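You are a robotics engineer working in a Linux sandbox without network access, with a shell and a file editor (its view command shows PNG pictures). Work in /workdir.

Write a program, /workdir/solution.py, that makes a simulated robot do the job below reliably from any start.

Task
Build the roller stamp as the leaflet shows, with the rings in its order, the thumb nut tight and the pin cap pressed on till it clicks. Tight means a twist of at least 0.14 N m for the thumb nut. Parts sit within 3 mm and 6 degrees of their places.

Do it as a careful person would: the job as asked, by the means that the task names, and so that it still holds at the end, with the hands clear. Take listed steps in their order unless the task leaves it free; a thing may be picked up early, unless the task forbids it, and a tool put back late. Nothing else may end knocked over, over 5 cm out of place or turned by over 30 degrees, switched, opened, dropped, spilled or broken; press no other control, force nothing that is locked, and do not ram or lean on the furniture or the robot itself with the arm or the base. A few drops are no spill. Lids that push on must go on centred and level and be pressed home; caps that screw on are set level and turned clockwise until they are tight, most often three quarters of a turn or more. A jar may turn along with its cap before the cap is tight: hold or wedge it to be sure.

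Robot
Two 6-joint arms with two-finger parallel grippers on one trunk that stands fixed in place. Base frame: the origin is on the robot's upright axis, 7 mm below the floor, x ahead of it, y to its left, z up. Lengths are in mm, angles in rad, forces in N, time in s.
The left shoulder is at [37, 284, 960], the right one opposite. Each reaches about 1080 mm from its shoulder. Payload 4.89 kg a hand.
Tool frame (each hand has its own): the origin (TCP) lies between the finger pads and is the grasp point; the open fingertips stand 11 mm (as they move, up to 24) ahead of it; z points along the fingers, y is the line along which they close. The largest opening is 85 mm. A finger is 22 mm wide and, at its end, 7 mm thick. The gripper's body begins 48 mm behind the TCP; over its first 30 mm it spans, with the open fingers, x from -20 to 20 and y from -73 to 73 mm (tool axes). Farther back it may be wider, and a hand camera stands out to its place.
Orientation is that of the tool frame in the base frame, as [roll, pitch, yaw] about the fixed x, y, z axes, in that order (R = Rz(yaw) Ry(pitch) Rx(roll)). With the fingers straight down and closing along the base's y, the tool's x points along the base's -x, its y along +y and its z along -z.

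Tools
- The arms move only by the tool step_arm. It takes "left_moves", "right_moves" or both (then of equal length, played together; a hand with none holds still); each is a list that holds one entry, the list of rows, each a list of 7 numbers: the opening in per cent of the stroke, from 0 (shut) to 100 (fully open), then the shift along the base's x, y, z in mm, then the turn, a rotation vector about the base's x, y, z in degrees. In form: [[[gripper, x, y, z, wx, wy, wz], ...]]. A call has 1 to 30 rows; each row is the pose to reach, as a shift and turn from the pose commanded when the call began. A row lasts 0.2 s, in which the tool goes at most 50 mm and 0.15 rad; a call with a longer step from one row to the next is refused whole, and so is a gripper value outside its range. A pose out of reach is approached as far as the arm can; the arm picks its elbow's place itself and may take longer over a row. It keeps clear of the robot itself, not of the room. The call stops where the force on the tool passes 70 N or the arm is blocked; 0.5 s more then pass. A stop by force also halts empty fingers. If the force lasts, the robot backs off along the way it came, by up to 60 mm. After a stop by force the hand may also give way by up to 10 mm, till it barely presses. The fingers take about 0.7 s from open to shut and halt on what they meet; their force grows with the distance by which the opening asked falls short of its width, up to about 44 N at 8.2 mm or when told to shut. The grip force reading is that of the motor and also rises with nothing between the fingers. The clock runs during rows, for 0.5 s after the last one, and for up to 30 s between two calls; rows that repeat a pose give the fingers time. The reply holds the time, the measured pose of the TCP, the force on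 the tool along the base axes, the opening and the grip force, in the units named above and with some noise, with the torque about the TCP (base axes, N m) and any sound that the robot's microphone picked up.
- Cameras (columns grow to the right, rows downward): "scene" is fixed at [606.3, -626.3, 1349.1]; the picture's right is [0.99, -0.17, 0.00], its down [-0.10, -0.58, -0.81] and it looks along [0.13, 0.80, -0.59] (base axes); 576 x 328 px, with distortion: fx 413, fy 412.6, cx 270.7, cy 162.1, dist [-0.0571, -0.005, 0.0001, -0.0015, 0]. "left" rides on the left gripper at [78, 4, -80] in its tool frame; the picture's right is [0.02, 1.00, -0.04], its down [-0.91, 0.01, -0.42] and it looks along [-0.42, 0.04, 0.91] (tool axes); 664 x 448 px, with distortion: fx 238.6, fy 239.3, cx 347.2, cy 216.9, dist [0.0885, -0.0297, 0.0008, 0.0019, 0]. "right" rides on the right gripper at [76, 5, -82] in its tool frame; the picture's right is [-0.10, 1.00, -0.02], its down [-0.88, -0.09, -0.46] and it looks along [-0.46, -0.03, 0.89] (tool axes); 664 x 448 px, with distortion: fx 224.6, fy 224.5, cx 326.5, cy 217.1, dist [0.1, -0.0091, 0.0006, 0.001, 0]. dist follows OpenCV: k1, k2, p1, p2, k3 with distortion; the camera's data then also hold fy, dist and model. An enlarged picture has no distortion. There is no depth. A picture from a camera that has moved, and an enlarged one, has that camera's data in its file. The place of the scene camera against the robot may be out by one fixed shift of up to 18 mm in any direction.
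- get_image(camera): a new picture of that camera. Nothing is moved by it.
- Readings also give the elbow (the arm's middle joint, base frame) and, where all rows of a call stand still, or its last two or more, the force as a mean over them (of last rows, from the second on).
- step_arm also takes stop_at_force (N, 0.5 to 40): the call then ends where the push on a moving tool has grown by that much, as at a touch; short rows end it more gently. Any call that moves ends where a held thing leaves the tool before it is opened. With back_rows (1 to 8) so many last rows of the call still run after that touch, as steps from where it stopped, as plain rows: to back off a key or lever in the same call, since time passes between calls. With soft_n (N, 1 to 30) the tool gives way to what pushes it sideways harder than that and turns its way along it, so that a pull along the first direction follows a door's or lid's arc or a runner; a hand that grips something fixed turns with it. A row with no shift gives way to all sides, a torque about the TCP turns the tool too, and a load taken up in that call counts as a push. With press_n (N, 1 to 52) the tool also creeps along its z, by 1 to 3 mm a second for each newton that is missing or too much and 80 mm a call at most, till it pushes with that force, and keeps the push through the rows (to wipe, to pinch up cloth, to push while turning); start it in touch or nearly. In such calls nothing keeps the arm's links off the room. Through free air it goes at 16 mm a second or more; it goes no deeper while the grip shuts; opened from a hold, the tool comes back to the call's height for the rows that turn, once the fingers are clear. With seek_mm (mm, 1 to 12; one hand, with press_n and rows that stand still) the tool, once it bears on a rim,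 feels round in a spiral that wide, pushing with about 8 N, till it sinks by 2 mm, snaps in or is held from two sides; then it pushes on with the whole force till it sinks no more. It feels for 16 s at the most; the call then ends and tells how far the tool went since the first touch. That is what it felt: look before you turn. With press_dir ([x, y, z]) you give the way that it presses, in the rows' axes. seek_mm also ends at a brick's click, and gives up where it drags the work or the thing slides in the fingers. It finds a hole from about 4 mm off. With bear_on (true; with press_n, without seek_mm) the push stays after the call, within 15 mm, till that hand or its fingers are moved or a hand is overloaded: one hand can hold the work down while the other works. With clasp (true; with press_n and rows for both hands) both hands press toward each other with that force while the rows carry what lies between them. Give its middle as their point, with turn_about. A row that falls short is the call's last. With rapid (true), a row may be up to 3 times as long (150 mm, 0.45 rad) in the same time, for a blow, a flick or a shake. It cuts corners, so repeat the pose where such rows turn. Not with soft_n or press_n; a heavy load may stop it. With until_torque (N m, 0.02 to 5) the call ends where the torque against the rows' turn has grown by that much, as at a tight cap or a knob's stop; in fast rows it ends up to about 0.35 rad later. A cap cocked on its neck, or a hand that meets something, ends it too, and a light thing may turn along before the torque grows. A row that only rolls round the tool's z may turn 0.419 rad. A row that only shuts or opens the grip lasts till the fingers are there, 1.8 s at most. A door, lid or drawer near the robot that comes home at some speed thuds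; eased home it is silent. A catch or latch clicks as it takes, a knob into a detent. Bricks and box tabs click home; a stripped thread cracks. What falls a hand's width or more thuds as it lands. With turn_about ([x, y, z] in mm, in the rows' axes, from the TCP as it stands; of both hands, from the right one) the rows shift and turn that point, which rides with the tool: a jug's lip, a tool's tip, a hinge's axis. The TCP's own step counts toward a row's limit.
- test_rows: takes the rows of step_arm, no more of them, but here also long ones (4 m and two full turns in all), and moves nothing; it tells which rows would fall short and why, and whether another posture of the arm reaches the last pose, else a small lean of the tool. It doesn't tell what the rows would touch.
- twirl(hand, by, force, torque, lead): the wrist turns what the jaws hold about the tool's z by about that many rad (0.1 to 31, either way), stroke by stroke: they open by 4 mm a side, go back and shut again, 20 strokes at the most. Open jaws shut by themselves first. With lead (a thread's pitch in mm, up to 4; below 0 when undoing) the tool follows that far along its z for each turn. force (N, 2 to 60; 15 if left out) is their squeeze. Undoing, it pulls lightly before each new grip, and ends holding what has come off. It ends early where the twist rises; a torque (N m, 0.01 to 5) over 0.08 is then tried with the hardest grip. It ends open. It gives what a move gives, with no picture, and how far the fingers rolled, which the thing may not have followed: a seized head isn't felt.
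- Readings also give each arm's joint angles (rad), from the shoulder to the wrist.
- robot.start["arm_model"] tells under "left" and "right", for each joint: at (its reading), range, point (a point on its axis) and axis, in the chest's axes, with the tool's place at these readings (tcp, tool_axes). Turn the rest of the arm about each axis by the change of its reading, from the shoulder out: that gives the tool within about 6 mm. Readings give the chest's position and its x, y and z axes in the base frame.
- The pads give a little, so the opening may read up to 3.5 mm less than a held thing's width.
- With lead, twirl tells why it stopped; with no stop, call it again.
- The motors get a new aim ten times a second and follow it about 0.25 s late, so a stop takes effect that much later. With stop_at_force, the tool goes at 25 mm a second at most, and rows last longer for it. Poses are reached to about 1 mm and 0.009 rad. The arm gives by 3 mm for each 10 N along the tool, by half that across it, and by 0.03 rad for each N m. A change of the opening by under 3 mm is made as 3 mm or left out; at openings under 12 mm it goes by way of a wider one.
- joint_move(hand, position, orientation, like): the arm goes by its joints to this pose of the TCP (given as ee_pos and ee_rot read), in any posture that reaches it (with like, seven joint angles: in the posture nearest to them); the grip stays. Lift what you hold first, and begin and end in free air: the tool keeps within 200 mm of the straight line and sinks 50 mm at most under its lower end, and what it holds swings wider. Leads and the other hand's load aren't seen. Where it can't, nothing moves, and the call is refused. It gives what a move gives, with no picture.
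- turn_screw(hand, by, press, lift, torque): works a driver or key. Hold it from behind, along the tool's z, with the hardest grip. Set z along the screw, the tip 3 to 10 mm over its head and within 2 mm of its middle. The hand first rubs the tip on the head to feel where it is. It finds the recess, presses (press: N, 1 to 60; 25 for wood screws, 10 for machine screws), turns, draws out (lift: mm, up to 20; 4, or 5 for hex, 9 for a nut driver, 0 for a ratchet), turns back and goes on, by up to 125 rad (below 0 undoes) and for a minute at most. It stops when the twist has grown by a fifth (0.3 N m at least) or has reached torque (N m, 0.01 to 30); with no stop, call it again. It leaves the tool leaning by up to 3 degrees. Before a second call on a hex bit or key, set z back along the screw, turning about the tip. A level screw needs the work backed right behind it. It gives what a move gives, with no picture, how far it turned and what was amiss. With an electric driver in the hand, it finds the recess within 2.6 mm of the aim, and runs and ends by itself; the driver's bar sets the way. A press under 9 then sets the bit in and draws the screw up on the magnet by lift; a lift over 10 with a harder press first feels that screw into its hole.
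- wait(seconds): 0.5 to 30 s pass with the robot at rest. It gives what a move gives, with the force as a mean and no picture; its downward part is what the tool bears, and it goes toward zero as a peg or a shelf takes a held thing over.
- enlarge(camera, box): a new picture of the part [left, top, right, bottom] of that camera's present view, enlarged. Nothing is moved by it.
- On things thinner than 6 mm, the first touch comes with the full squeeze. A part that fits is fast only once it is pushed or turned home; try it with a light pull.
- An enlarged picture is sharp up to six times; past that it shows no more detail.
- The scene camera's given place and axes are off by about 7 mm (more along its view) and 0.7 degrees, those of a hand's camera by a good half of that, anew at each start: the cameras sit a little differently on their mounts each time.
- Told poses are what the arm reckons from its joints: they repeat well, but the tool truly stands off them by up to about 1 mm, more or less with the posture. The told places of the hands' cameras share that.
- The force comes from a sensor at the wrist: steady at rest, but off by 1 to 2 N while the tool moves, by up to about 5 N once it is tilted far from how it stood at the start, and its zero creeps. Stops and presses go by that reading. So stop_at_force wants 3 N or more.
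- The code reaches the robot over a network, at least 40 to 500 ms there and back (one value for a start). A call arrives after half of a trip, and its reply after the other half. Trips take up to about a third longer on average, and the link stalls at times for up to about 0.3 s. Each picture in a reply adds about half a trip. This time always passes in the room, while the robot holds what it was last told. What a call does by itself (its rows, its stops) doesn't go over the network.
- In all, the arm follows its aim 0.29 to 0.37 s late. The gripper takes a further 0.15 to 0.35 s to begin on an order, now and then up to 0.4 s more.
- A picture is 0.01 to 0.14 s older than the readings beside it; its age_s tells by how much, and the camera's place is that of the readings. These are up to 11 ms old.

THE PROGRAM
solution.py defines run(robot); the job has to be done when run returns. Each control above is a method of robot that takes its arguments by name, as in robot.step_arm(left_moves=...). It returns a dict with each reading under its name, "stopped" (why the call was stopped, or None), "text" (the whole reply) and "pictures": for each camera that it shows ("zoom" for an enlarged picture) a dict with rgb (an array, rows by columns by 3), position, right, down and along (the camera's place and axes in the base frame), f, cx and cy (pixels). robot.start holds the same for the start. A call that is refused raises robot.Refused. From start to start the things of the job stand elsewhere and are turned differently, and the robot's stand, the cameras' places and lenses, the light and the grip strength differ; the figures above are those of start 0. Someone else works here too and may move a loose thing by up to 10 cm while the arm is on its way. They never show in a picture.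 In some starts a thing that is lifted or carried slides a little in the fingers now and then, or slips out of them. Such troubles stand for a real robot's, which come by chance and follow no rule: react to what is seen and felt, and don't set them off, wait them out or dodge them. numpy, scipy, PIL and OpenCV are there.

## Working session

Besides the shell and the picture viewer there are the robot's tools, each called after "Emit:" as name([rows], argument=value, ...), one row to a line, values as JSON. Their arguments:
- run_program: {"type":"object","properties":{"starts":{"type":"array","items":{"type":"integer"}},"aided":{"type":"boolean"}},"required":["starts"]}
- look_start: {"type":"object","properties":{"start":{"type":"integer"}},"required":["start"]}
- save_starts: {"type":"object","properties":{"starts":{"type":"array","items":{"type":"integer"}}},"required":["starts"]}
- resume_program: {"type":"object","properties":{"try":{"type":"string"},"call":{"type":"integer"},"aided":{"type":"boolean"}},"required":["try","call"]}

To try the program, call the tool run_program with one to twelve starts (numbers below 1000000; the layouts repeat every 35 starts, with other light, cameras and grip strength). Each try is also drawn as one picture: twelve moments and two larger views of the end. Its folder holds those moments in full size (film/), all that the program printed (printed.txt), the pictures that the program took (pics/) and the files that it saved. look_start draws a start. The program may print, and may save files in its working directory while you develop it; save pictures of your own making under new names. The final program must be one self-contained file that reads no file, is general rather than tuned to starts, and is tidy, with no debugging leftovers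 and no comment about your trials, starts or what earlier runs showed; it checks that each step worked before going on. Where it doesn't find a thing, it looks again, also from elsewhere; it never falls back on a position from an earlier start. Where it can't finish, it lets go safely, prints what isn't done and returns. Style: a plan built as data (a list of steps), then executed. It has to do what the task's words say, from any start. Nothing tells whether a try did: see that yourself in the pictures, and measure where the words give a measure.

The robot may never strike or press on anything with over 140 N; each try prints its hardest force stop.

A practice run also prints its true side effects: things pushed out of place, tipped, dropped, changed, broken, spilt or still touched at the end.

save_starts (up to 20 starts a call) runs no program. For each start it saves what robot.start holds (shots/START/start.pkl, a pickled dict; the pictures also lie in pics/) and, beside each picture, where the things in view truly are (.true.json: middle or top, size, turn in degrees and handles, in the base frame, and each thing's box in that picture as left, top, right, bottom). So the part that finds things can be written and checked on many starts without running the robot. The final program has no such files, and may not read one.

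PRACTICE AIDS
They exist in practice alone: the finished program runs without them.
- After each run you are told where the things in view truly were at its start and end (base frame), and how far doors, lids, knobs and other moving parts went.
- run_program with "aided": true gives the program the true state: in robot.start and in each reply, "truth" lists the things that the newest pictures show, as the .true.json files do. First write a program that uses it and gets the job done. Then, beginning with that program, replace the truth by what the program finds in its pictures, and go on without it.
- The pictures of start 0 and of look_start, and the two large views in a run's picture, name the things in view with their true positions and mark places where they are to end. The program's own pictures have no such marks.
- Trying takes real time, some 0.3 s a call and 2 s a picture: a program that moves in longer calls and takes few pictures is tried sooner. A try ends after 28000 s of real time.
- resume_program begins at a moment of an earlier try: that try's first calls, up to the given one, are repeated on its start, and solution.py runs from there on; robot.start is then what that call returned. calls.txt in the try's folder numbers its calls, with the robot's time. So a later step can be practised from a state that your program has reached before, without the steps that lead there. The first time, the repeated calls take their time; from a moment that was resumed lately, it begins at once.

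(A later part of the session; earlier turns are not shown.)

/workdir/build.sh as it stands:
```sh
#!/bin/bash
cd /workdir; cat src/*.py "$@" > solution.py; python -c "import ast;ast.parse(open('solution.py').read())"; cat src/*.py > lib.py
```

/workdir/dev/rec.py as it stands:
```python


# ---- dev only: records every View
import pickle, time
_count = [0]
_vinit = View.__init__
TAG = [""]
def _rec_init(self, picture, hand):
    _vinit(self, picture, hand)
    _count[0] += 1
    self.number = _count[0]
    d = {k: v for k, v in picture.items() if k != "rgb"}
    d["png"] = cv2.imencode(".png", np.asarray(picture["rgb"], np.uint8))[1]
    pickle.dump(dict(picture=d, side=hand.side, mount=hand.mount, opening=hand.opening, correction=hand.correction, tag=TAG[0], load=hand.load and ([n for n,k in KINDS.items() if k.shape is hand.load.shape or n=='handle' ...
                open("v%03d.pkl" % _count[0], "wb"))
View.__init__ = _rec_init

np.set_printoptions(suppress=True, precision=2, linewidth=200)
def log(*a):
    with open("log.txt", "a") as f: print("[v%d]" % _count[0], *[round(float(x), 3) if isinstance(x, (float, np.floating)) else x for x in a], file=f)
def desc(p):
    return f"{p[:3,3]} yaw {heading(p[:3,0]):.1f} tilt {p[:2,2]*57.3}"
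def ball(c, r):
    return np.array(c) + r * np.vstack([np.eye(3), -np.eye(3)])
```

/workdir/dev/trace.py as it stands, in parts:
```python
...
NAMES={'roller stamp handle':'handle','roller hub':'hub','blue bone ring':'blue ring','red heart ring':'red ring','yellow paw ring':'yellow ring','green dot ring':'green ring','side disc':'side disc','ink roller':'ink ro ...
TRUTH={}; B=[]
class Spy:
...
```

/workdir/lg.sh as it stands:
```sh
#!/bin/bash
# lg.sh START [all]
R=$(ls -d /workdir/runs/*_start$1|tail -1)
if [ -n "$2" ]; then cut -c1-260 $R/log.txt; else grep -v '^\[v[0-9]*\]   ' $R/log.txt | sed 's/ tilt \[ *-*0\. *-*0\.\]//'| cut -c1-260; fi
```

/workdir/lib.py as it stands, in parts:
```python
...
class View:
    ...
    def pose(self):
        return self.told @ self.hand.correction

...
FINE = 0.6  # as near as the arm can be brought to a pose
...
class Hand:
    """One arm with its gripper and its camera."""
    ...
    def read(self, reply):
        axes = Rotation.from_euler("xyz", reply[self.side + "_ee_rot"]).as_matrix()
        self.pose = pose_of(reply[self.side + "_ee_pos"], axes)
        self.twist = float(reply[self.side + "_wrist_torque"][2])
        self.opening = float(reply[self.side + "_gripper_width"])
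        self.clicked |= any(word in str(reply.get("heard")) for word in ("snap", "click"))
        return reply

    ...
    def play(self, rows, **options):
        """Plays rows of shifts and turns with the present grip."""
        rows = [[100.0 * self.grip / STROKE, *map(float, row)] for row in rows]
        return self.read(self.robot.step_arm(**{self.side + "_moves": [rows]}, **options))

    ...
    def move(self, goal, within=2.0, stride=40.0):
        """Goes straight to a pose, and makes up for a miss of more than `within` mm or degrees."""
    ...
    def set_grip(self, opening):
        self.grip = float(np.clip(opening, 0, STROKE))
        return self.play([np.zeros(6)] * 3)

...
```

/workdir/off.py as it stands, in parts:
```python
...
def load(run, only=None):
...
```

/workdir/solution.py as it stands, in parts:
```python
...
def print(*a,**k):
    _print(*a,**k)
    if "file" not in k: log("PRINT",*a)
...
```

Emit:
run_program(starts=[6307,318,357,359,330,307,340,321], aided=true)

```text
start 6307: the program ran to its end; ended at 788 s after 430 calls; force stops 0; side effects: none; picture: runs/037_start6307/film.png
truly, at the start (base frame, mm): roller stamp handle middle [725.0, -101.0, 771.0], turned -7.0 degrees; roller hub middle [752.0, 62.0, 757.0], turned -109.0 degrees; green dot ring middle [723.0, -168.0, 737.0], turned 147.0 degrees; red heart ring middle [908.0, -175.0, 737.0], turned -25.0 degrees; yellow paw ring middle [877.0, 33.0, 737.0], turned 71.0 degrees; blue bone ring middle [651.0, -371.0, 737.0], turned -101.0 degrees; side disc middle [620.0, -222.0, 736.0], turned 46.0 degrees; ink roller middle [679.0, -276.0, 758.0], turned 132.0 degrees; thumb nut middle [614.0, -119.0, 739.0], turned 25.0 degrees; pin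 cap middle [743.0, 235.0, 739.0], turned -176.0 degrees; battery lamp middle [651.0, 207.0, 766.0], turned -110.0 degrees; light box lid middle [848.0, 154.0, 746.0], turned -104.0 degrees
truly, at the end (base frame, mm): roller stamp handle middle [690.0, -15.0, 771.0], turned -60.0 degrees; green dot ring middle [706.0, -42.0, 750.0], turned -121.0 degrees; red heart ring middle [706.0, -42.0, 761.0], turned -61.0 degrees; yellow paw ring middle [706.0, -42.0, 773.0], turned -1.0 degrees; blue bone ring middle [706.0, -42.0, 785.0], turned -121.0 degrees; side disc middle [706.0, -43.0, 795.0], turned 28.0 degrees; ink roller middle [726.0, -77.0, 766.0], turned 78.0 degrees; thumb nut middle [706.0, -43.0, 807.0], turned 163.0 degrees; pin cap middle [726.0, -77.0, 800.0], turned 131.0 degrees; red kennel layer middle [714.0, 473.0, 775.0], turned -90.0 degrees; green grass layer middle [742.0, 473.0, 775.0], turned -90.0 degrees; battery lamp middle [651.0, 207.0, 766.0], turned -110.0 degrees; teal tree layer middle [770.0, 473.0, 775.0], turned -90.0 degrees; white diffuser middle [798.0, 473.0, 775.0], turned -90.0 degrees; yellow baby t-shirt middle [774.0, -537.0, 754.0], its own corners (two of the hem, then the upper outer ends) [[743.0, -582.0, 733.0], [717.0, -519.0, 733.0], [748.0, -487.0, 732.0], [834.0, -620.0, 732.0]], the middle of its top edge [769.0, -507.0, 761.0], 28% lying open; brown dog layer middle [826.0, 473.0, 775.0], turned -90.0 degrees
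The thumb nut took a twist of 0.16 N m.
The roller stamp is built, with its rings in the order green, red, yellow, blue.

start 318: the program ran to its end; ended at 1004 s after 508 calls; force stops 0; side effects: none; picture: runs/037_start318/film.png
truly, at the start (base frame, mm): roller stamp handle middle [878.0, -44.0, 782.0], turned -20.0 degrees; roller hub middle [906.0, 63.0, 768.0], turned -76.0 degrees; blue bone ring middle [811.0, -93.0, 748.0], turned -68.0 degrees; green dot ring middle [714.0, -85.0, 748.0], turned 19.0 degrees; yellow paw ring middle [906.0, 161.0, 748.0], turned 48.0 degrees; red heart ring middle [841.0, 136.0, 748.0], turned -79.0 degrees; side disc middle [954.0, -183.0, 747.0], turned -23.0 degrees; ink roller middle [932.0, -124.0, 769.0], turned -6.0 degrees; thumb nut middle [810.0, -197.0, 750.0], turned 30.0 degrees; pin cap middle [785.0, 165.0, 750.0], turned -24.0 degrees; battery lamp middle [793.0, 316.0, 778.0], turned -109.0 degrees; light box lid middle [920.0, 285.0, 757.0], turned -94.0 degrees; yellow baby t-shirt middle [869.0, -421.0, 765.0], its own corners (two of the hem, then the upper outer ends) [[840.0, -468.0, 744.0], [812.0, -407.0, 744.0], [841.0, -373.0, 743.0], [934.0, -501.0, 743.0]], the middle of its top edge [862.0, -392.0, 772.0], 28% lying open; red kennel layer middle [724.0, 589.0, 787.0], turned -86.0 degrees; green grass layer middle [752.0, 592.0, 787.0], turned -86.0 degrees; light box case middle [927.0, 454.0, 788.0], turned -74.0 degrees
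truly, at the end (base frame, mm): roller stamp handle middle [738.0, 62.0, 782.0], turned -70.0 degrees; roller hub middle [749.0, 32.0, 776.0], turned -136.0 degrees; blue bone ring middle [749.0, 32.0, 761.0], turned -76.0 degrees; green dot ring middle [749.0, 32.0, 772.0], turned -16.0 degrees; yellow paw ring middle [749.0, 32.0, 784.0], turned -76.0 degrees; red heart ring middle [749.0, 32.0, 795.0], turned -136.0 degrees; side disc middle [750.0, 32.0, 805.0], turned 9.0 degrees; ink roller middle [763.0, -5.0, 777.0], turned 82.0 degrees; thumb nut middle [749.0, 32.0, 818.0], turned 6.0 degrees; pin cap middle [763.0, -5.0, 811.0], turned -88.0 degrees; battery lamp middle [793.0, 316.0, 778.0], turned -109.0 degrees; yellow baby t-shirt middle [869.0, -421.0, 765.0], its own corners (two of the hem, then the upper outer ends) [[840.0, -468.0, 744.0], [812.0, -407.0, 744.0], [841.0, -373.0, 743.0], [934.0, -501.0, 743.0]], the middle of its top edge [862.0, -392.0, 772.0], 28% lying open
Setback in the step 'lay the handle where both hands can work on it': the handle is no longer where it was.
Setback in the step 'put ring 1 on the hub': the right hand was stopped: stopped in row 1 (right hand): the held thing left the tool; the commanded pose is now the measured one.
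The thumb nut took a twist of 0.21 N m.
The roller stamp is built, with its rings in the order blue, green, yellow, red.

start 357: the program ran to its end; ended at 776 s after 442 calls; force stops 0; side effects: none; picture: runs/037_start357/film.png
truly, at the start (base frame, mm): roller stamp handle middle [725.0, -101.0, 771.0], turned -7.0 degrees; roller hub middle [752.0, 62.0, 757.0], turned -109.0 degrees; green dot ring middle [723.0, -168.0, 737.0], turned 147.0 degrees; red heart ring middle [908.0, -175.0, 737.0], turned -25.0 degrees; yellow paw ring middle [877.0, 33.0, 737.0], turned 71.0 degrees; blue bone ring middle [651.0, -371.0, 737.0], turned -101.0 degrees; side disc middle [620.0, -222.0, 736.0], turned 46.0 degrees; ink roller middle [679.0, -276.0, 758.0], turned 132.0 degrees; thumb nut middle [614.0, -119.0, 739.0], turned 25.0 degrees; pin cap middle [743.0, 235.0, 739.0], turned -176.0 degrees; battery lamp middle [651.0, 207.0, 766.0], turned -110.0 degrees; yellow baby t-shirt middle [774.0, -537.0, 754.0], its own corners (two of the hem, then the upper outer ends) [[743.0, -582.0, 733.0], [717.0, -519.0, 733.0], [748.0, -487.0, 732.0], [834.0, -620.0, 732.0]], the middle of its top edge [769.0, -507.0, 761.0], 28% lying open; light box lid middle [848.0, 154.0, 746.0], turned -104.0 degrees; red kennel layer middle [714.0, 473.0, 775.0], turned -90.0 degrees; light box case middle [869.0, 324.0, 776.0], turned -84.0 degrees
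truly, at the end (base frame, mm): roller stamp handle middle [688.0, -17.0, 771.0], turned -60.0 degrees; roller hub middle [704.0, -45.0, 765.0], turned -135.0 degrees; green dot ring middle [705.0, -45.0, 750.0], turned -135.0 degrees; red heart ring middle [705.0, -46.0, 761.0], turned 105.0 degrees; yellow paw ring middle [704.0, -46.0, 773.0], turned -15.0 degrees; blue bone ring middle [704.0, -45.0, 785.0], turned -135.0 degrees; side disc middle [705.0, -45.0, 795.0], turned 31.0 degrees; ink roller middle [725.0, -79.0, 766.0], turned 72.0 degrees; thumb nut middle [705.0, -45.0, 807.0], turned 155.0 degrees; pin cap middle [725.0, -79.0, 800.0], turned 111.0 degrees; red kennel layer middle [714.0, 473.0, 775.0], turned -90.0 degrees; green grass layer middle [742.0, 473.0, 775.0], turned -90.0 degrees; battery lamp middle [651.0, 207.0, 766.0], turned -110.0 degrees; teal tree layer middle [770.0, 473.0, 775.0], turned -90.0 degrees; white diffuser middle [798.0, 473.0, 775.0], turned -90.0 degrees; yellow baby t-shirt middle [774.0, -537.0, 754.0], its own corners (two of the hem, then the upper outer ends) [[743.0, -582.0, 733.0], [717.0, -519.0, 733.0], [748.0, -487.0, 732.0], [834.0, -620.0, 732.0]], the middle of its top edge [769.0, -507.0, 761.0], 28% lying open
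Setback in the step 'put ring 2 on the hub': the right hand was stopped: stopped in row 6 (right hand): the held thing left the tool; the commanded pose is now the measured one.
The thumb nut took a twist of 0.24 N m.
The roller stamp is built, with its rings in the order green, red, yellow, blue.

start 359: the program ran to its end; ended at 934 s after 487 calls; force stops 0; side effects: none; picture: runs/037_start359/film.png
truly, at the start (base frame, mm): roller stamp handle middle [785.0, 149.0, 780.0], turned -69.0 degrees; roller hub middle [861.0, 10.0, 766.0], turned 40.0 degrees; red heart ring middle [884.0, 81.0, 746.0], turned 123.0 degrees; green dot ring middle [678.0, 224.0, 746.0], turned -22.0 degrees; yellow paw ring middle [699.0, -56.0, 746.0], turned 94.0 degrees; blue bone ring middle [866.0, 166.0, 746.0], turned -95.0 degrees; side disc middle [646.0, 90.0, 744.0], turned -110.0 degrees; ink roller middle [699.0, 335.0, 767.0], turned 51.0 degrees; thumb nut middle [824.0, 312.0, 747.0], turned 47.0 degrees; pin cap middle [743.0, 293.0, 747.0], turned 72.0 degrees; battery lamp middle [660.0, 382.0, 776.0], turned -120.0 degrees
truly, at the end (base frame, mm): roller stamp handle middle [738.0, 74.0, 780.0], turned -68.0 degrees; roller hub middle [750.0, 43.0, 774.0], turned 16.0 degrees; red heart ring middle [751.0, 43.0, 759.0], turned 16.0 degrees; green dot ring middle [751.0, 43.0, 770.0], turned -44.0 degrees; yellow paw ring middle [750.0, 43.0, 782.0], turned 76.0 degrees; blue bone ring middle [750.0, 43.0, 794.0], turned -104.0 degrees; side disc middle [750.0, 44.0, 804.0], turned -121.0 degrees; ink roller middle [765.0, 6.0, 775.0], turned -6.0 degrees; thumb nut middle [750.0, 44.0, 817.0], turned 106.0 degrees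; pin cap middle [765.0, 6.0, 810.0], turned -34.0 degrees; battery lamp middle [660.0, 382.0, 776.0], turned -120.0 degrees; light box case middle [759.0, 578.0, 786.0], turned -84.0 degrees; light box lid middle [810.0, 412.0, 755.0], turned -81.0 degrees; yellow baby t-shirt middle [851.0, -284.0, 762.0], its own corners (two of the hem, then the upper outer ends) [[829.0, -334.0, 741.0], [793.0, -277.0, 741.0], [817.0, -239.0, 741.0], [926.0, -355.0, 741.0]], the middle of its top edge [841.0, -255.0, 770.0], 28% lying open
Setback in the step 'put ring 2 on the hub': the left hand was stopped: stopped in row 2 (left hand): the held thing left the tool; the commanded pose is now the measured one.
The thumb nut took a twist of 0.23 N m.
The roller stamp is built, with its rings in the order red, green, yellow, blue.

start 330: the program ran to its end; ended at 802 s after 433 calls; force stops 0; side effects: none; picture: runs/037_start330/film.png
truly, at the start (base frame, mm): roller stamp handle middle [832.0, -150.0, 783.0], turned 176.0 degrees; roller hub middle [645.0, -291.0, 769.0], turned -90.0 degrees; blue bone ring middle [637.0, -84.0, 749.0], turned 30.0 degrees; red heart ring middle [944.0, -2.0, 749.0], turned -47.0 degrees; yellow paw ring middle [846.0, -31.0, 749.0], turned -161.0 degrees; green dot ring middle [722.0, 76.0, 749.0], turned -124.0 degrees; side disc middle [825.0, -315.0, 747.0], turned -162.0 degrees; ink roller middle [711.0, -235.0, 770.0], turned 73.0 degrees; thumb nut middle [766.0, 138.0, 750.0], turned -120.0 degrees; pin cap middle [692.0, -61.0, 750.0], turned -3.0 degrees; battery lamp middle [770.0, 216.0, 777.0], turned -73.0 degrees; yellow baby t-shirt middle [783.0, -552.0, 765.0], its own corners (two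 of the hem, then the upper outer ends) [[750.0, -596.0, 744.0], [727.0, -533.0, 744.0], [760.0, -501.0, 744.0], [840.0, -638.0, 744.0]], the middle of its top edge [779.0, -523.0, 773.0], 28% lying open
truly, at the end (base frame, mm): roller stamp handle middle [754.0, -63.0, 783.0], turned 100.0 degrees; roller hub middle [748.0, -30.0, 777.0], turned -61.0 degrees; blue bone ring middle [748.0, -30.0, 762.0], turned 119.0 degrees; red heart ring middle [748.0, -30.0, 773.0], turned -1.0 degrees; yellow paw ring middle [748.0, -30.0, 785.0], turned 119.0 degrees; green dot ring middle [748.0, -30.0, 797.0], turned 179.0 degrees; side disc middle [749.0, -30.0, 807.0], turned -111.0 degrees; ink roller middle [742.0, 10.0, 778.0], turned 160.0 degrees; thumb nut middle [748.0, -30.0, 820.0], turned -119.0 degrees; pin cap middle [742.0, 10.0, 813.0], turned 70.0 degrees; red kennel layer middle [785.0, 474.0, 787.0], turned -97.0 degrees; green grass layer middle [812.0, 470.0, 787.0], turned -97.0 degrees; battery lamp middle [770.0, 216.0, 777.0], turned -73.0 degrees; yellow baby t-shirt middle [783.0, -552.0, 765.0], its own corners (two of the hem, then the upper outer ends) [[750.0, -596.0, 744.0], [727.0, -533.0, 744.0], [760.0, -501.0, 744.0], [840.0, -638.0, 744.0]], the middle of its top edge [779.0, -523.0, 773.0], 28% lying open; teal tree layer middle [840.0, 467.0, 787.0], turned -97.0 degrees; white diffuser middle [868.0, 464.0, 787.0], turned -97.0 degrees
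Setback in the step 'put ring 2 on the hub': the red ring is no longer where it was.
The thumb nut took a twist of 0.23 N m.
The roller stamp is built, with its rings in the order blue, red, yellow, green.

start 307: the program ran to its end; ended at 827 s after 499 calls; force stops 0; side effects: none; picture: runs/037_start307/film.png
truly, at the start (base frame, mm): roller stamp handle middle [820.0, 87.0, 773.0], turned -69.0 degrees; roller hub middle [727.0, 94.0, 759.0], turned 83.0 degrees; blue bone ring middle [764.0, -69.0, 741.0], turned 168.0 degrees; red heart ring middle [707.0, 180.0, 741.0], turned -6.0 degrees; yellow paw ring middle [933.0, 55.0, 741.0], turned 168.0 degrees; green dot ring middle [840.0, -81.0, 741.0], turned 167.0 degrees; side disc middle [677.0, -62.0, 739.0], turned -86.0 degrees; ink roller middle [635.0, 135.0, 760.0], turned -11.0 degrees; thumb nut middle [647.0, 24.0, 742.0], turned 3.0 degrees; pin cap middle [672.0, 271.0, 742.0], turned -22.0 degrees; battery lamp middle [683.0, 345.0, 771.0], turned -70.0 degrees; light box lid middle [793.0, 347.0, 750.0], turned -82.0 degrees
truly, at the end (base frame, mm): roller stamp handle middle [785.0, 58.0, 773.0], turned -98.0 degrees; roller hub middle [781.0, 28.0, 767.0], turned 31.0 degrees; blue bone ring middle [781.0, 28.0, 753.0], turned -149.0 degrees; red heart ring middle [781.0, 28.0, 763.0], turned -89.0 degrees; yellow paw ring middle [781.0, 28.0, 774.0], turned 91.0 degrees; green dot ring middle [780.0, 28.0, 785.0], turned -149.0 degrees; side disc middle [781.0, 28.0, 795.0], turned -129.0 degrees; ink roller middle [776.0, -9.0, 768.0], turned 36.0 degrees; thumb nut middle [781.0, 28.0, 807.0], turned 42.0 degrees; pin cap middle [775.0, -9.0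, 800.0], turned -142.0 degrees; battery lamp middle [683.0, 345.0, 771.0], turned -70.0 degrees; red kennel layer middle [607.0, 648.0, 780.0], turned -78.0 degrees; green grass layer middle [635.0, 654.0, 780.0], turned -78.0 degrees; light box lid middle [793.0, 347.0, 750.0], turned -82.0 degrees; teal tree layer middle [664.0, 660.0, 780.0], turned -78.0 degrees; light box case middle [809.0, 527.0, 781.0], turned -60.0 degrees
Setback in the step 'lay the handle where both hands can work on it': the handle is no longer where it was.
Setback in the step 'put ring 3 on the hub': the left hand was stopped: stopped in row 7 (left hand): the held thing left the tool; the commanded pose is now the measured one.
The thumb nut took a twist of 0.23 N m.
The roller stamp is built, with its rings in the order blue, red, yellow, green.

start 340: the program ran to its end; ended at 950 s after 505 calls; force stops 0; side effects: none; picture: runs/037_start340/film.png
truly, at the start (base frame, mm): roller stamp handle middle [864.0, 95.0, 770.0], turned 176.0 degrees; roller hub middle [967.0, 193.0, 756.0], turned -178.0 degrees; red heart ring middle [863.0, -21.0, 736.0], turned -122.0 degrees; green dot ring middle [809.0, -135.0, 736.0], turned -145.0 degrees; yellow paw ring middle [855.0, 255.0, 736.0], turned 59.0 degrees; blue bone ring middle [897.0, -86.0, 736.0], turned 51.0 degrees; side disc middle [730.0, 164.0, 735.0], turned 91.0 degrees; ink roller middle [775.0, 300.0, 757.0], turned 28.0 degrees; thumb nut middle [951.0, -12.0, 738.0], turned -2.0 degrees; pin cap middle [785.0, -10.0, 738.0], turned 6.0 degrees; battery lamp middle [720.0, 404.0, 767.0], turned -87.0 degrees; light box lid middle [877.0, 383.0, 746.0], turned -97.0 degrees
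truly, at the end (base frame, mm): roller stamp handle middle [736.0, -4.0, 770.0], turned 90.0 degrees; red heart ring middle [736.0, 28.0, 749.0], turned -180.0 degrees; green dot ring middle [736.0, 29.0, 761.0], turned -60.0 degrees; yellow paw ring middle [736.0, 28.0, 772.0], turned 61.0 degrees; blue bone ring middle [735.0, 28.0, 784.0], turned 120.0 degrees; side disc middle [736.0, 28.0, 794.0], turned 34.0 degrees; ink roller middle [735.0, 68.0, 765.0], turned -67.0 degrees; thumb nut middle [736.0, 28.0, 807.0], turned -87.0 degrees; pin cap middle [735.0, 68.0, 800.0], turned -56.0 degrees; battery lamp middle [720.0, 404.0, 767.0], turned -87.0 degrees; red kennel layer middle [735.0, 688.0, 777.0], turned -86.0 degrees; light box lid middle [877.0, 383.0, 746.0], turned -97.0 degrees
The thumb nut took a twist of 0.22 N m.
Setback in the step 'set the pin cap on the pin': the pin cap is no longer where it was.
The roller stamp is built, with its rings in the order red, green, yellow, blue.

start 321: the program ran to its end; ended at 836 s after 405 calls; force stops 0; side effects: none; picture: runs/037_start321/film.png
truly, at the start (base frame, mm): roller stamp handle middle [794.0, -40.0, 783.0], turned -108.0 degrees; roller hub middle [795.0, 95.0, 769.0], turned 69.0 degrees; red heart ring middle [634.0, -261.0, 750.0], turned 22.0 degrees; blue bone ring middle [783.0, -169.0, 750.0], turned -169.0 degrees; yellow paw ring middle [705.0, 78.0, 750.0], turned 125.0 degrees; green dot ring middle [759.0, -302.0, 750.0], turned -74.0 degrees; side disc middle [864.0, -88.0, 748.0], turned 169.0 degrees; ink roller middle [696.0, -190.0, 770.0], turned -50.0 degrees; thumb nut middle [876.0, 24.0, 751.0], turned 142.0 degrees; pin cap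 middle [619.0, -179.0, 751.0], turned 81.0 degrees; battery lamp middle [736.0, 189.0, 780.0], turned -138.0 degrees; light box lid middle [851.0, 205.0, 759.0], turned -94.0 degrees; yellow baby t-shirt middle [778.0, -501.0, 766.0], its own corners (two of the hem, then the upper outer ends) [[747.0, -547.0, 746.0], [721.0, -484.0, 746.0], [752.0, -452.0, 745.0], [839.0, -585.0, 745.0]], the middle of its top edge [773.0, -472.0, 774.0], 28% lying open
truly, at the end (base frame, mm): roller stamp handle middle [654.0, -59.0, 783.0], turned -81.0 degrees; roller hub middle [659.0, -90.0, 778.0], turned 59.0 degrees; red heart ring middle [660.0, -90.0, 762.0], turned 120.0 degrees; blue bone ring middle [659.0, -90.0, 774.0], turned 120.0 degrees; yellow paw ring middle [659.0, -91.0, 786.0], turned 60.0 degrees; green dot ring middle [659.0, -90.0, 797.0], turned 0.0 degrees; side disc middle [660.0, -90.0, 807.0], turned -137.0 degrees; ink roller middle [666.0, -129.0, 779.0], turned 42.0 degrees; thumb nut middle [660.0, -90.0, 820.0], turned -80.0 degrees; pin cap middle [666.0, -129.0, 813.0], turned 163.0 degrees; red kennel layer middle [723.0, 522.0, 789.0], turned -88.0 degrees; green grass layer middle [752.0, 523.0, 789.0], turned -88.0 degrees; yellow baby t-shirt middle [778.0, -501.0, 766.0], its own corners (two of the hem, then the upper outer ends) [[747.0, -547.0, 746.0], [721.0, -484.0, 746.0], [752.0, -452.0, 745.0], [839.0, -585.0, 745.0]], the middle of its top edge [773.0, -472.0, 774.0], 28% lying open; battery lamp middle [736.0, 189.0, 780.0], turned -138.0 degrees; light box case middle [865.0, 373.0, 790.0], turned -100.0 degrees; panel rack middle [824.0, 525.0, 754.0], turned -88.0 degrees
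The thumb nut took a twist of 0.22 N m.
The roller stamp is built, with its rings in the order red, blue, yellow, green.
```

```bash
cd /workdir && cp -r src src_v4; grep -h -E 'pads ' runs/037_*/log.txt | awk '{print $NF}' | paste -sd' '; grep -E '^\[v[0-9]*\] twist' runs/0{27,28,29,30,37}_*/log.txt | sed 's/runs\///; s/\/log.txt:\[v[0-9]*\]//' | sort -k3 -n | head -12; ./lg.sh 6307 all | awk '/===== 10/,/===== 11/' | grep -v look_ | tail -62 | sed 's/  */ /g' | cut -c1-150
```

```text
0.989 1.0 0.989 0.997 0.84 0.994 0.96 0.991 0.906 0.997 0.783 0.987 0.967 0.998 0.906 0.973 0.922 0.983 0.983 0.996 0.972 0.999 0.965 0.977 0.859 0.998 0.977 0.996 0.856 0.994 0.859 0.976
029_start159 twist 0.17 grip 20.5 18.3
028_start149 twist 0.18 grip 21.7 25.7
037_start6307 twist 0.18 grip 18.5 19.7
028_start150 twist 0.19 grip 19.0 19.1
027_start13 twist 0.2 grip 21.7 21.5
030_start155 twist 0.2 grip 17.6 17.5
030_start174 twist 0.2 grip 19.7 18.1
037_start307 twist 0.2 grip 24.0 26.5
027_start24 twist 0.21 grip 30.5 33.5
028_start140 twist 0.21 grip 21.1 23.9
030_start168 twist 0.21 grip 35.0 29.5
030_start171 twist 0.21 grip 26.5 32.6
[v78] #300 r [20.9 0. 0. 0. 0. 0. 0. ] -> [705.6 -42.9 830.5] F [0.5 0.2 0.3] Tz 0.02 w 27.3 
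[v78] nut height 65.756
[v78] #301 r [ 20.9 0. 0. -0.8 0. 0. -300. ] {'until_torque': 0.08} -> [706.1 -42.4 829.6] F [ 0.5 0.3 -0.1] Tz 0.03 w 27.3 
[v78] #302 r [45.7 0. 0. 0. 0. 0. 0. ] -> [706.1 -42.4 829.6] F [ 0.5 0.6 -0.5] Tz 0.01 w 39.3 
[v78] #303 r [ 45.7 0. 0. 0. 0.1 -0.1 153.7] -> [705.9 -42.4 830. ] F [-0.1 0.9 -0.4] Tz 0.01 w 39.3 
[v78] #304 r [ 45.7 0.2 0. -0.4 0.2 -0.4 146.7] -> [705.8 -42.5 830. ] F [0.2 1.2 0. ] Tz 0.01 w 39.3 
[v79] #306 r [20.9 0. 0. 0. 0. 0. 0. ] -> [705.9 -42.8 829.2] F [ 0.7 -1. 0.2] Tz 0.01 w 27.3 
[v79] nut height 64.556
[v79] #307 r [ 20.9 0. 0. -0.8 0. 0. -300. ] {'until_torque': 0.08} -> [705.7 -42.7 828.3] F [-0.2 0.7 0.5] Tz 0.03 w 27.3 
[v79] #308 r [45.7 0. 0. 0. 0. 0. 0. ] -> [705.7 -42.6 828.3] F [0. 1. 0.4] Tz 0.01 w 38.4 
[v79] #309 r [ 45.7 0. 0. 0. 0.5 -0.4 153.5] -> [705.4 -42.2 828.5] F [ 0.5 0.9 -0.3] Tz 0.02 w 38.4 
[v79] #310 r [ 45.7 0.3 -0.4 -0.2 0.4 -0.5 146.1] -> [706.2 -42.8 829. ] F [-0.3 1.3 0.1] Tz 0.01 w 38.4 
[v80] #312 r [45.7 -0.3 0.6 -0.4 -0.2 -0.1 0.1] -> [705.4 -42.3 828. ] F [0.2 1. 0. ] Tz 0.02 w 38.4 
[v80] #313 r [45.7 0.5 0.1 0.6 -0.2 -0.1 0.3] -> [706. -42.8 828.9] F [ 0. 0.9 -0.4] Tz 0.01 w 38.4 
[v80] #314 r [45.7 -0.1 0.6 -0.3 0.1 0.3 -0.2] -> [706.7 -41.8 828.8] F [0. 0.9 0. ] Tz 0.01 w 38.4 
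[v80] #315 r [20.9 0. 0. 0. 0. 0. 0. ] -> [705.9 -42.2 828.8] F [ 0.3 -1.8 1. ] Tz 0.01 w 27.3 
[v80] nut height 63.793
[v80] #316 r [ 20.9 0. 0. -0.8 0. 0. -300. ] {'until_torque': 0.08} -> [706.2 -42. 827.9] F [-0.1 0.7 0. ] Tz -0.06 w 27.3 stopped in row 30 (right ha
[v80] #317 r [45.7 0. 0. 0. 0. 0. 0. ] -> [706.2 -41.9 827.9] F [ 0.1 0.5 -0.1] Tz 0.01 w 39.3 
[v80] #318 r [ 45.7 0. 0. 0. 0.1 0.1 154.1] -> [706.1 -41.7 828. ] F [0.3 1.2 0. ] Tz 0.0 w 39.3 
[v80] #319 r [ 45.7 0.1 -0.2 -0.1 -0.1 -0.1 132.1] -> [706.7 -42. 828.3] F [-0.2 0.6 -0.6] Tz 0.01 w 39.3 
[v81] #321 r [20.9 0. 0. 0. 0. 0. 0. ] -> [706.7 -42.4 827.4] F [-0.1 -0.6 0. ] Tz 0.02 w 27.3 
[v81] nut height 62.985
[v81] #322 r [20.9 0. 0. 0. 0. 0. -3. ] -> [706.7 -42.4 827.4] F [ 0.3 0.8 -0.8] Tz 0.1 w 27.3 
[v81] #323 r [20.9 0. 0. 0. 0. 0. -3. ] -> [706.7 -42.4 827.4] F [-0.3 0.3 0.4] Tz 0.12 w 27.3 
[v81] #324 r [20.9 0. 0. 0. 0. 0. -3. ] -> [706.5 -42.7 827.4] F [ 0.5 0.1 -0.2] Tz 0.12 w 27.3 
[v81] #325 r [20.9 0. 0. 0. 0. 0. -3. ] -> [706.5 -42.8 827.4] F [ 0.4 0. -0.5] Tz 0.11 w 27.3 
[v81] #326 r [20.9 0. 0. 0. 0. 0. -3. ] -> [706.2 -42.7 827.5] F [-0.4 0.5 -0.3] Tz 0.15 w 27.3 
[v81] #327 r [20.9 0. 0. 0. 0. 0. -3. ] -> [706.3 -42.8 827.5] F [0.8 0.4 0.1] Tz 0.13 w 27.3 
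[v81] #328 r [20.9 0. 0. 0. 0. 0. -3. ] -> [706.2 -42.9 827.4] F [0.1 0. 0.3] Tz 0.13 w 27.3 
[v81] #329 r [20.9 0. 0. 0. 0. 0. -3. ] -> [706.2 -42.9 827.4] F [ 0.9 -0.1 -0.5] Tz 0.11 w 27.3 
[v81] #330 r [20.9 0. 0. 0. 0. 0. -3. ] -> [706.2 -42.9 827.4] F [ 0.2 0.7 -0.2] Tz 0.13 w 27.3 
[v81] #331 r [20.9 0. 0. 0. 0. 0. -3. ] -> [706.5 -42.8 827.5] F [-0.6 -1.8 0.2] Tz 0.15 w 27.3 
[v81] #332 r [20.9 0. 0. 0. 0. 0. -3. ] -> [706.2 -43.1 827.5] F [ 0. 0.3 -0.6] Tz 0.18 w 27.3 
[v81] #333 r [20.9 0. 0. 0. 0. 0. -3. ] -> [706. -42.9 827.5] F [ 1.6 -1.6 -0.3] Tz 0.11 w 27.3 
[v81] #334 r [20.9 0. 0. 0. 0. 0. -3. ] -> [706.2 -42.6 827.7] F [-0.3 0. -0.7] Tz 0.12 w 27.3 
[v81] #335 r [20.9 0. 0. 0. 0. 0. -3. ] -> [706.3 -42.6 827.7] F [-0.8 0. -0.4] Tz 0.13 w 27.3 
[v81] #336 r [20.9 0. 0. 0. 0. 0. -3. ] -> [706.3 -42.7 827.6] F [-0.2 0.1 -0.3] Tz 0.16 w 27.3 
[v81] #337 r [20.9 0. 0. 0. 0. 0. -3. ] -> [706.3 -42.5 827.6] F [ 0.1 -0.4 -0.2] Tz 0.15 w 27.3 
[v81] #338 r [20.9 0. 0. 0. 0. 0. -3. ] -> [706.2 -42.5 827.6] F [-0.7 0. -0.3] Tz 0.17 w 27.3 
[v81] #339 r [20.9 0. 0. 0. 0. 0. -3. ] -> [706.2 -42.5 827.5] F [-0.8 0.5 -0.3] Tz 0.13 w 27.3 
[v81] #340 r [20.9 0. 0. 0. 0. 0. -3. ] -> [706.1 -42.5 827.7] F [ 0.1 0.6 -0.8] Tz 0.1 w 27.3 
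[v81] #341 r [20.9 0. 0. 0. 0. 0. -3. ] -> [706.3 -42.1 827.9] F [ 0. 0.4 -0.3] Tz 0.11 w 27.3 
[v81] #342 r [20.9 0. 0. 0. 0. 0. -3. ] -> [706.1 -42.3 828.2] F [-0.8 0. 0. ] Tz 0.13 w 27.3 
[v81] #343 r [20.9 0. 0. 0. 0. 0. -3. ] -> [705.9 -42.2 828.2] F [-0.3 0.9 -0.2] Tz 0.12 w 27.3 
[v81] #344 r [20.9 0. 0. 0. 0. 0. -3. ] -> [706.1 -41.8 828.3] F [ 0.1 0.4 -0.5] Tz 0.08 w 27.3 
[v81] #345 r [20.9 0. 0. 0. 0. 0. -3. ] -> [706. -41.9 828.3] F [ 0. 0.9 -0.3] Tz 0.11 w 27.3 
[v81] #346 r [20.9 0. 0. 0. 0. 0. -3. ] -> [705.9 -42. 828.2] F [ 0. 0.8 -0.4] Tz 0.14 w 27.3 
[v81] #347 r [20.9 0. 0. 0. 0. 0. -3. ] -> [705.9 -41.9 828.3] F [-0.3 0.4 -0.2] Tz 0.16 w 27.3 
[v81] #348 r [20.9 0. 0. 0. 0. 0. -3. ] -> [705.9 -41.9 828.3] F [ 0.4 0.6 -0.6] Tz 0.17 w 27.3 
[v81] #349 r [20.9 0. 0. 0. 0. 0. -3. ] -> [705.9 -42.1 828.2] F [ 0.1 0. -0.4] Tz 0.14 w 27.3 
[v81] #350 r [20.9 0. 0. 0. 0. 0. -3. ] -> [705.9 -42.1 828.2] F [ 0.7 0.5 -1.1] Tz 0.14 w 27.3 
[v81] twist 0.18 grip 18.5 19.7
[v81] #351 r [45.7 0. 0. 0. 0. 0. 0. ] -> [705.9 -42.1 828.2] F [ 0.5 0.2 -1.2] Tz 0.02 w 39.7 
[v81] #352 r [ 45.7 -2.3 -0.3 37.5 0. -0.2 -83. ] -> [704.2 -42.5 865.4] F [ 1. 0.7 -0.8] Tz 0.02 w 39.7 
[v81] #353 r [45.7 0. 0. 34.6 -0. 0. 0. ] -> [703.6 -42.8 899.7] F [ 0.3 0.7 -0.7] Tz 0.0 w 39.7 
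[v81] #354 r [ 45.7 -163.6 -347.1 130.3 0.2 0.2 0. ] -> [ 539.9 -389.8 1030.4] F [ 0.7 1.8 -0.6] Tz 0.01 w 39.7 
[v81] #355 l [41.5 0. 0. 0. 0. 0. 0. ] -> [653.2 47.4 759.4] F [-2.4 0.3 0.2] Tz 0.18 w 34.9 
[v81] #356 l [ 41.5 0. 0. 140.6 -0. -0. -0. ] -> [653.2 47.7 900.3] F [-2.4 -0.1 -0.4] Tz 0.19 w 34.9 
[v81] #357 l [ 41.5 -113.2 342.4 129.7 18.2 31.9 57.9] -> [ 539.8 389.5 1029.8] F [-0.1 -0.4 -0.6] Tz 0.02 w 34.9 
[v81] PRINT The thumb nut took a twist of 0.16 N m.
[v81] ===== 11 put the ink roller on the pin call 357 real 912
```

```bash
cd /workdir && for r in runs/037_* runs/030_*; do echo -n "$r: "; grep -E '0\. +0\. +0\. +0\. +0\. +-3\. *\]' $r/log.txt | sed 's/.*Tz \([-0-9.]*\).*/\1/' | paste -sd' ' | cut -c1-150 | tr '\n' ' '; grep -E '^\[v[0-9]*\] twist' $r/log.txt | cut -d' ' -f4- | head -1; done; ./lg.sh 357 all | awk '/===== 10/,/===== 11/' | grep -E 'stopped' | cut -c150-; grep -h "stopped in row 30" runs/037_start6307/log.txt | cut -c150-500; cat mkresume.py; cat dev/exp2.py | head -40; grep -l twirl runs/*/solution.py; python -c "
import json; d=json.load(open('shots/6307/pics/000_right.true.json')); print([t for t in (d if isinstance(d,list) else d['things']) if 'nut' in t['name']])"
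```

```text
runs/037_start307: 0.08 0.11 0.12 0.11 0.15 0.17 0.17 0.18 0.17 0.17 0.17 0.19 0.17 0.18 0.11 0.1 0.14 0.14 0.11 0.13 0.13 0.12 0.2 grip 24.0 26.5
runs/037_start318: 0.11 0.13 0.17 0.19 0.22 grip 24.5 23.4
runs/037_start321: 0.07 0.11 0.16 0.17 0.21 grip 30.1 31.7
runs/037_start330: 0.15 0.16 0.21 0.22 0.25 grip 32.7 35.0
runs/037_start340: 0.12 0.15 0.15 0.16 0.19 0.22 0.16 0.15 0.15 0.18 0.19 0.15 0.11 0.12 0.15 0.16 0.15 0.12 0.12 0.17 0.17 0.16 0.16 0.15 0.17 0.21 0.16 0.13 0.11 grip 24.3 23.5
runs/037_start357: 0.17 0.2 0.22 0.25 grip 33.7 32.7
runs/037_start359: 0.12 0.16 0.19 0.22 grip 27.7 27.8
runs/037_start6307: 0.1 0.12 0.12 0.11 0.15 0.13 0.13 0.11 0.13 0.15 0.18 0.11 0.12 0.13 0.16 0.15 0.17 0.13 0.1 0.11 0.13 0.12 0.08 0.11 0.14 0.16 0.17 0.14 0.14 grip 18.5 19.7
runs/030_start152: 0.13 0.11 0.13 0.14 0.18 0.21 0.16 0.16 0.14 0.17 0.22 grip 24.9 30.5
runs/030_start155: 0.06 0.12 0.14 0.15 0.14 0.16 0.18 0.19 0.2 0.16 0.17 0.08 0.15 0.16 0.16 0.15 0.14 0.15 0.18 0.18 0.15 0.13 0.18 0.19 0.18 0.14 0.13 0.14 0.16 grip 17.6 17.5
runs/030_start166: 0.22 0.18 0.21 0.19 0.26 grip 31.0 25.3
runs/030_start167: 0.14 0.15 0.2 0.2 0.22 0.24 0.24 0.24 0.29 grip 27.8 32.2
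runs/030_start168: 0.13 0.14 0.15 0.15 0.14 0.16 0.15 0.21 grip 35.0 29.5
runs/030_start170: 0.15 0.16 0.2 0.2 0.21 0.24 0.25 0.25 0.28 grip 32.3 37.7
runs/030_start171: 0.08 0.14 0.14 0.16 0.19 0.15 0.09 0.15 0.15 0.18 0.15 0.12 0.17 0.19 0.21 grip 26.5 32.6
runs/030_start172: 0.13 0.17 0.19 0.2 0.24 grip 27.2 25.4
runs/030_start174: 0.1 0.12 0.14 0.16 0.17 0.18 0.2 0.16 0.13 0.16 0.17 0.17 0.16 0.12 0.11 0.13 0.18 0.12 0.11 0.13 0.15 0.19 0.17 0.12 0.17 0.18 0.18 0.15 0.11 grip 19.7 18.1
topped in row 30 (right hand): the torque grew by the amount asked; the commanded pose is now the measured one
topped in row 30 (right hand): the torque grew by the amount asked; the commanded pose is now the measured one
import sys,pickle,zlib,base64
raw=open(f'runs/{sys.argv[1]}/state_{sys.argv[2]}.pkl','rb').read()
open('dev/state.py','w').write('\nSTATE=%r\n'%base64.b64encode(zlib.compress(raw)).decode()); print('call',pickle.loads(raw)['call'])

def run(robot):
    robot=Spy(robot); s=robot.start
    h=Hand.__new__(Hand); h.robot=robot; h.side="left"; h.sign=1; h.read(s); h.grip=10; h.shoulder=np.array([60,420,960.])
    def tr(r):
        robot.get_image(camera="left"); log(tdesc("pin cap"),TRUTH["pin cap"]["tilt"],tdesc("handle"),{k:v for k,v in r.items() if not k.startswith(("left","right","chest","truth","text","pict"))})
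    p=pose_of(h.pose[:3,3],tool_axes(heading(-h.pose[:3,0])))
    h.set_grip(24); h.move(shifted(p,20*UP)); tr(h.set_grip(0))
    for f in (4,8,12,16,20,25,30,35,40,45,52):
        tr(h.press(f,2))
    h.move(shifted(p,20*UP)); tr(h.set_grip(24)); h.move(p); tr(h.set_grip(0))
    for i in range(4): tr(h.play([[0,0,1,0,0,0]]*3))
runs/020_start2/solution.py
[{'name': 'thumb nut', 'centre': [614.0, -119.0, 739.0], 'size': [27.0, 27.0, 15.0], 'yaw': 25.0, 'tilt': 0, 'foot_top_z': [731.0, 746.0], 'box': [417, 225, 435, 241]}]
```

```bash
cd /workdir && cat > dev/exp3.py <<'EOF'

def run(robot):
    robot=Spy(robot); SPY[0]=robot; s=robot.start
    class BB: taken=None; mounted=set(NAMES.values())
    B[:]=[BB]
    h=Hand.__new__(Hand); h.robot=robot; h.side="right"; h.sign=-1; h.clicked=False; h.read(s); h.grip=38.8; h.shoulder=np.array([37,-284,960.])
    home=h.pose.copy()
    def tr(what,r=None):
        robot.get_image(camera="right"); print(what,"nut",TRUTH["thumb nut"]["yaw"],"handle",TRUTH["handle"]["yaw"],"Tz",h.twist,r and (r["right_finger_force"],r["stopped"],r.get("heard")))
    def back():
        h.set_grip(38.8); h.move(home,FINE)
    tr("begin")
    h.set_grip(17.8); tr("slow again",h.play([[0,0,0,0,0,-2*i] for i in range(1,31)],until_torque=0.22)); back()
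    h.set_grip(0); tr("shut, slow",h.play([[0,0,0,0,0,-2*i] for i in range(1,31)],until_torque=0.22)); back()
    h.set_grip(0); tr("shut, 10/row",h.play([[0,0,0,0,0,-10*i] for i in range(1,13)],until_torque=0.22)); back()
    h.set_grip(0); tr("shut, 23/row",h.play([[0,0,0,0,0,-23*i] for i in range(1,6)],until_torque=0.22)); back()
    r=h.read(robot.twirl(hand="right",by=2.0,force=60,torque=0.22,lead=1.0)); tr("twirl",r); print([l for l in r["text"].split("\n") if not l.startswith(("left_","right_","chest","truth"))])
EOF
./build.sh dev/rec.py dev/trace.py dev/exp3.py
```

```text
(no output)
```

Emit:
resume_program(try="037_start6307", call=351, aided=true)

```text
start 6307: the program ran to its end; ended at 735 s after 23 calls; force stops 0; side effects: roller handle is still touched; picture: runs/038_start6307/film.png
truly, at the start (base frame, mm): roller stamp handle middle [725.0, -101.0, 771.0], turned -7.0 degrees; roller hub middle [752.0, 62.0, 757.0], turned -109.0 degrees; green dot ring middle [723.0, -168.0, 737.0], turned 147.0 degrees; red heart ring middle [908.0, -175.0, 737.0], turned -25.0 degrees; yellow paw ring middle [877.0, 33.0, 737.0], turned 71.0 degrees; blue bone ring middle [651.0, -371.0, 737.0], turned -101.0 degrees; side disc middle [620.0, -222.0, 736.0], turned 46.0 degrees; ink roller middle [679.0, -276.0, 758.0], turned 132.0 degrees; thumb nut middle [614.0, -119.0, 739.0], turned 25.0 degrees; pin cap middle [743.0, 235.0, 739.0], turned -176.0 degrees; battery lamp middle [651.0, 207.0, 766.0], turned -110.0 degrees; light box lid middle [848.0, 154.0, 746.0], turned -104.0 degrees
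truly, at the end (base frame, mm): roller stamp handle middle [690.0, -15.0, 771.0], turned -60.0 degrees; roller hub middle [706.0, -43.0, 765.0], turned -122.0 degrees; green dot ring middle [705.0, -43.0, 750.0], turned -121.0 degrees; red heart ring middle [706.0, -42.0, 761.0], turned -61.0 degrees; yellow paw ring middle [706.0, -42.0, 773.0], turned -1.0 degrees; blue bone ring middle [706.0, -42.0, 785.0], turned -122.0 degrees; side disc middle [706.0, -43.0, 795.0], turned 27.0 degrees; ink roller middle [679.0, -276.0, 758.0], turned 132.0 degrees; thumb nut middle [706.0, -43.0, 807.0], turned 157.0 degrees; pin cap middle [743.0, 235.0, 739.0], turned -176.0 degrees; battery lamp middle [651.0, 207.0, 766.0], turned -110.0 degrees; light box lid middle [848.0, 154.0, 746.0], turned -104.0 degrees; light box case middle [869.0, 324.0, 776.0], turned -84.0 degrees; leaflet middle [1058.0, -160.0, 872.0], turned -94.0 degrees; red kennel layer middle [714.0, 473.0, 775.0], turned -90.0 degrees; green grass layer middle [742.0, 473.0, 775.0], turned -90.0 degrees
begin nut 162.0 handle -60.0 Tz 0.02 None
slow again nut 162.0 handle -60.0 Tz 0.11 (20.1, None, None)
shut, slow nut 161.0 handle -60.0 Tz 0.12 (21.5, None, None)
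shut, 10/row nut 158.0 handle -60.0 Tz 0.1 (22.0, None, None)
shut, 23/row nut 157.0 handle -60.0 Tz 0.14 (21.6, None, None)
twirl nut 157.0 handle -60.0 Tz 0.0 (0.1, None, None)
['t: 734.2', 'fingers rolled: 2.007', 'strokes: 2']
```

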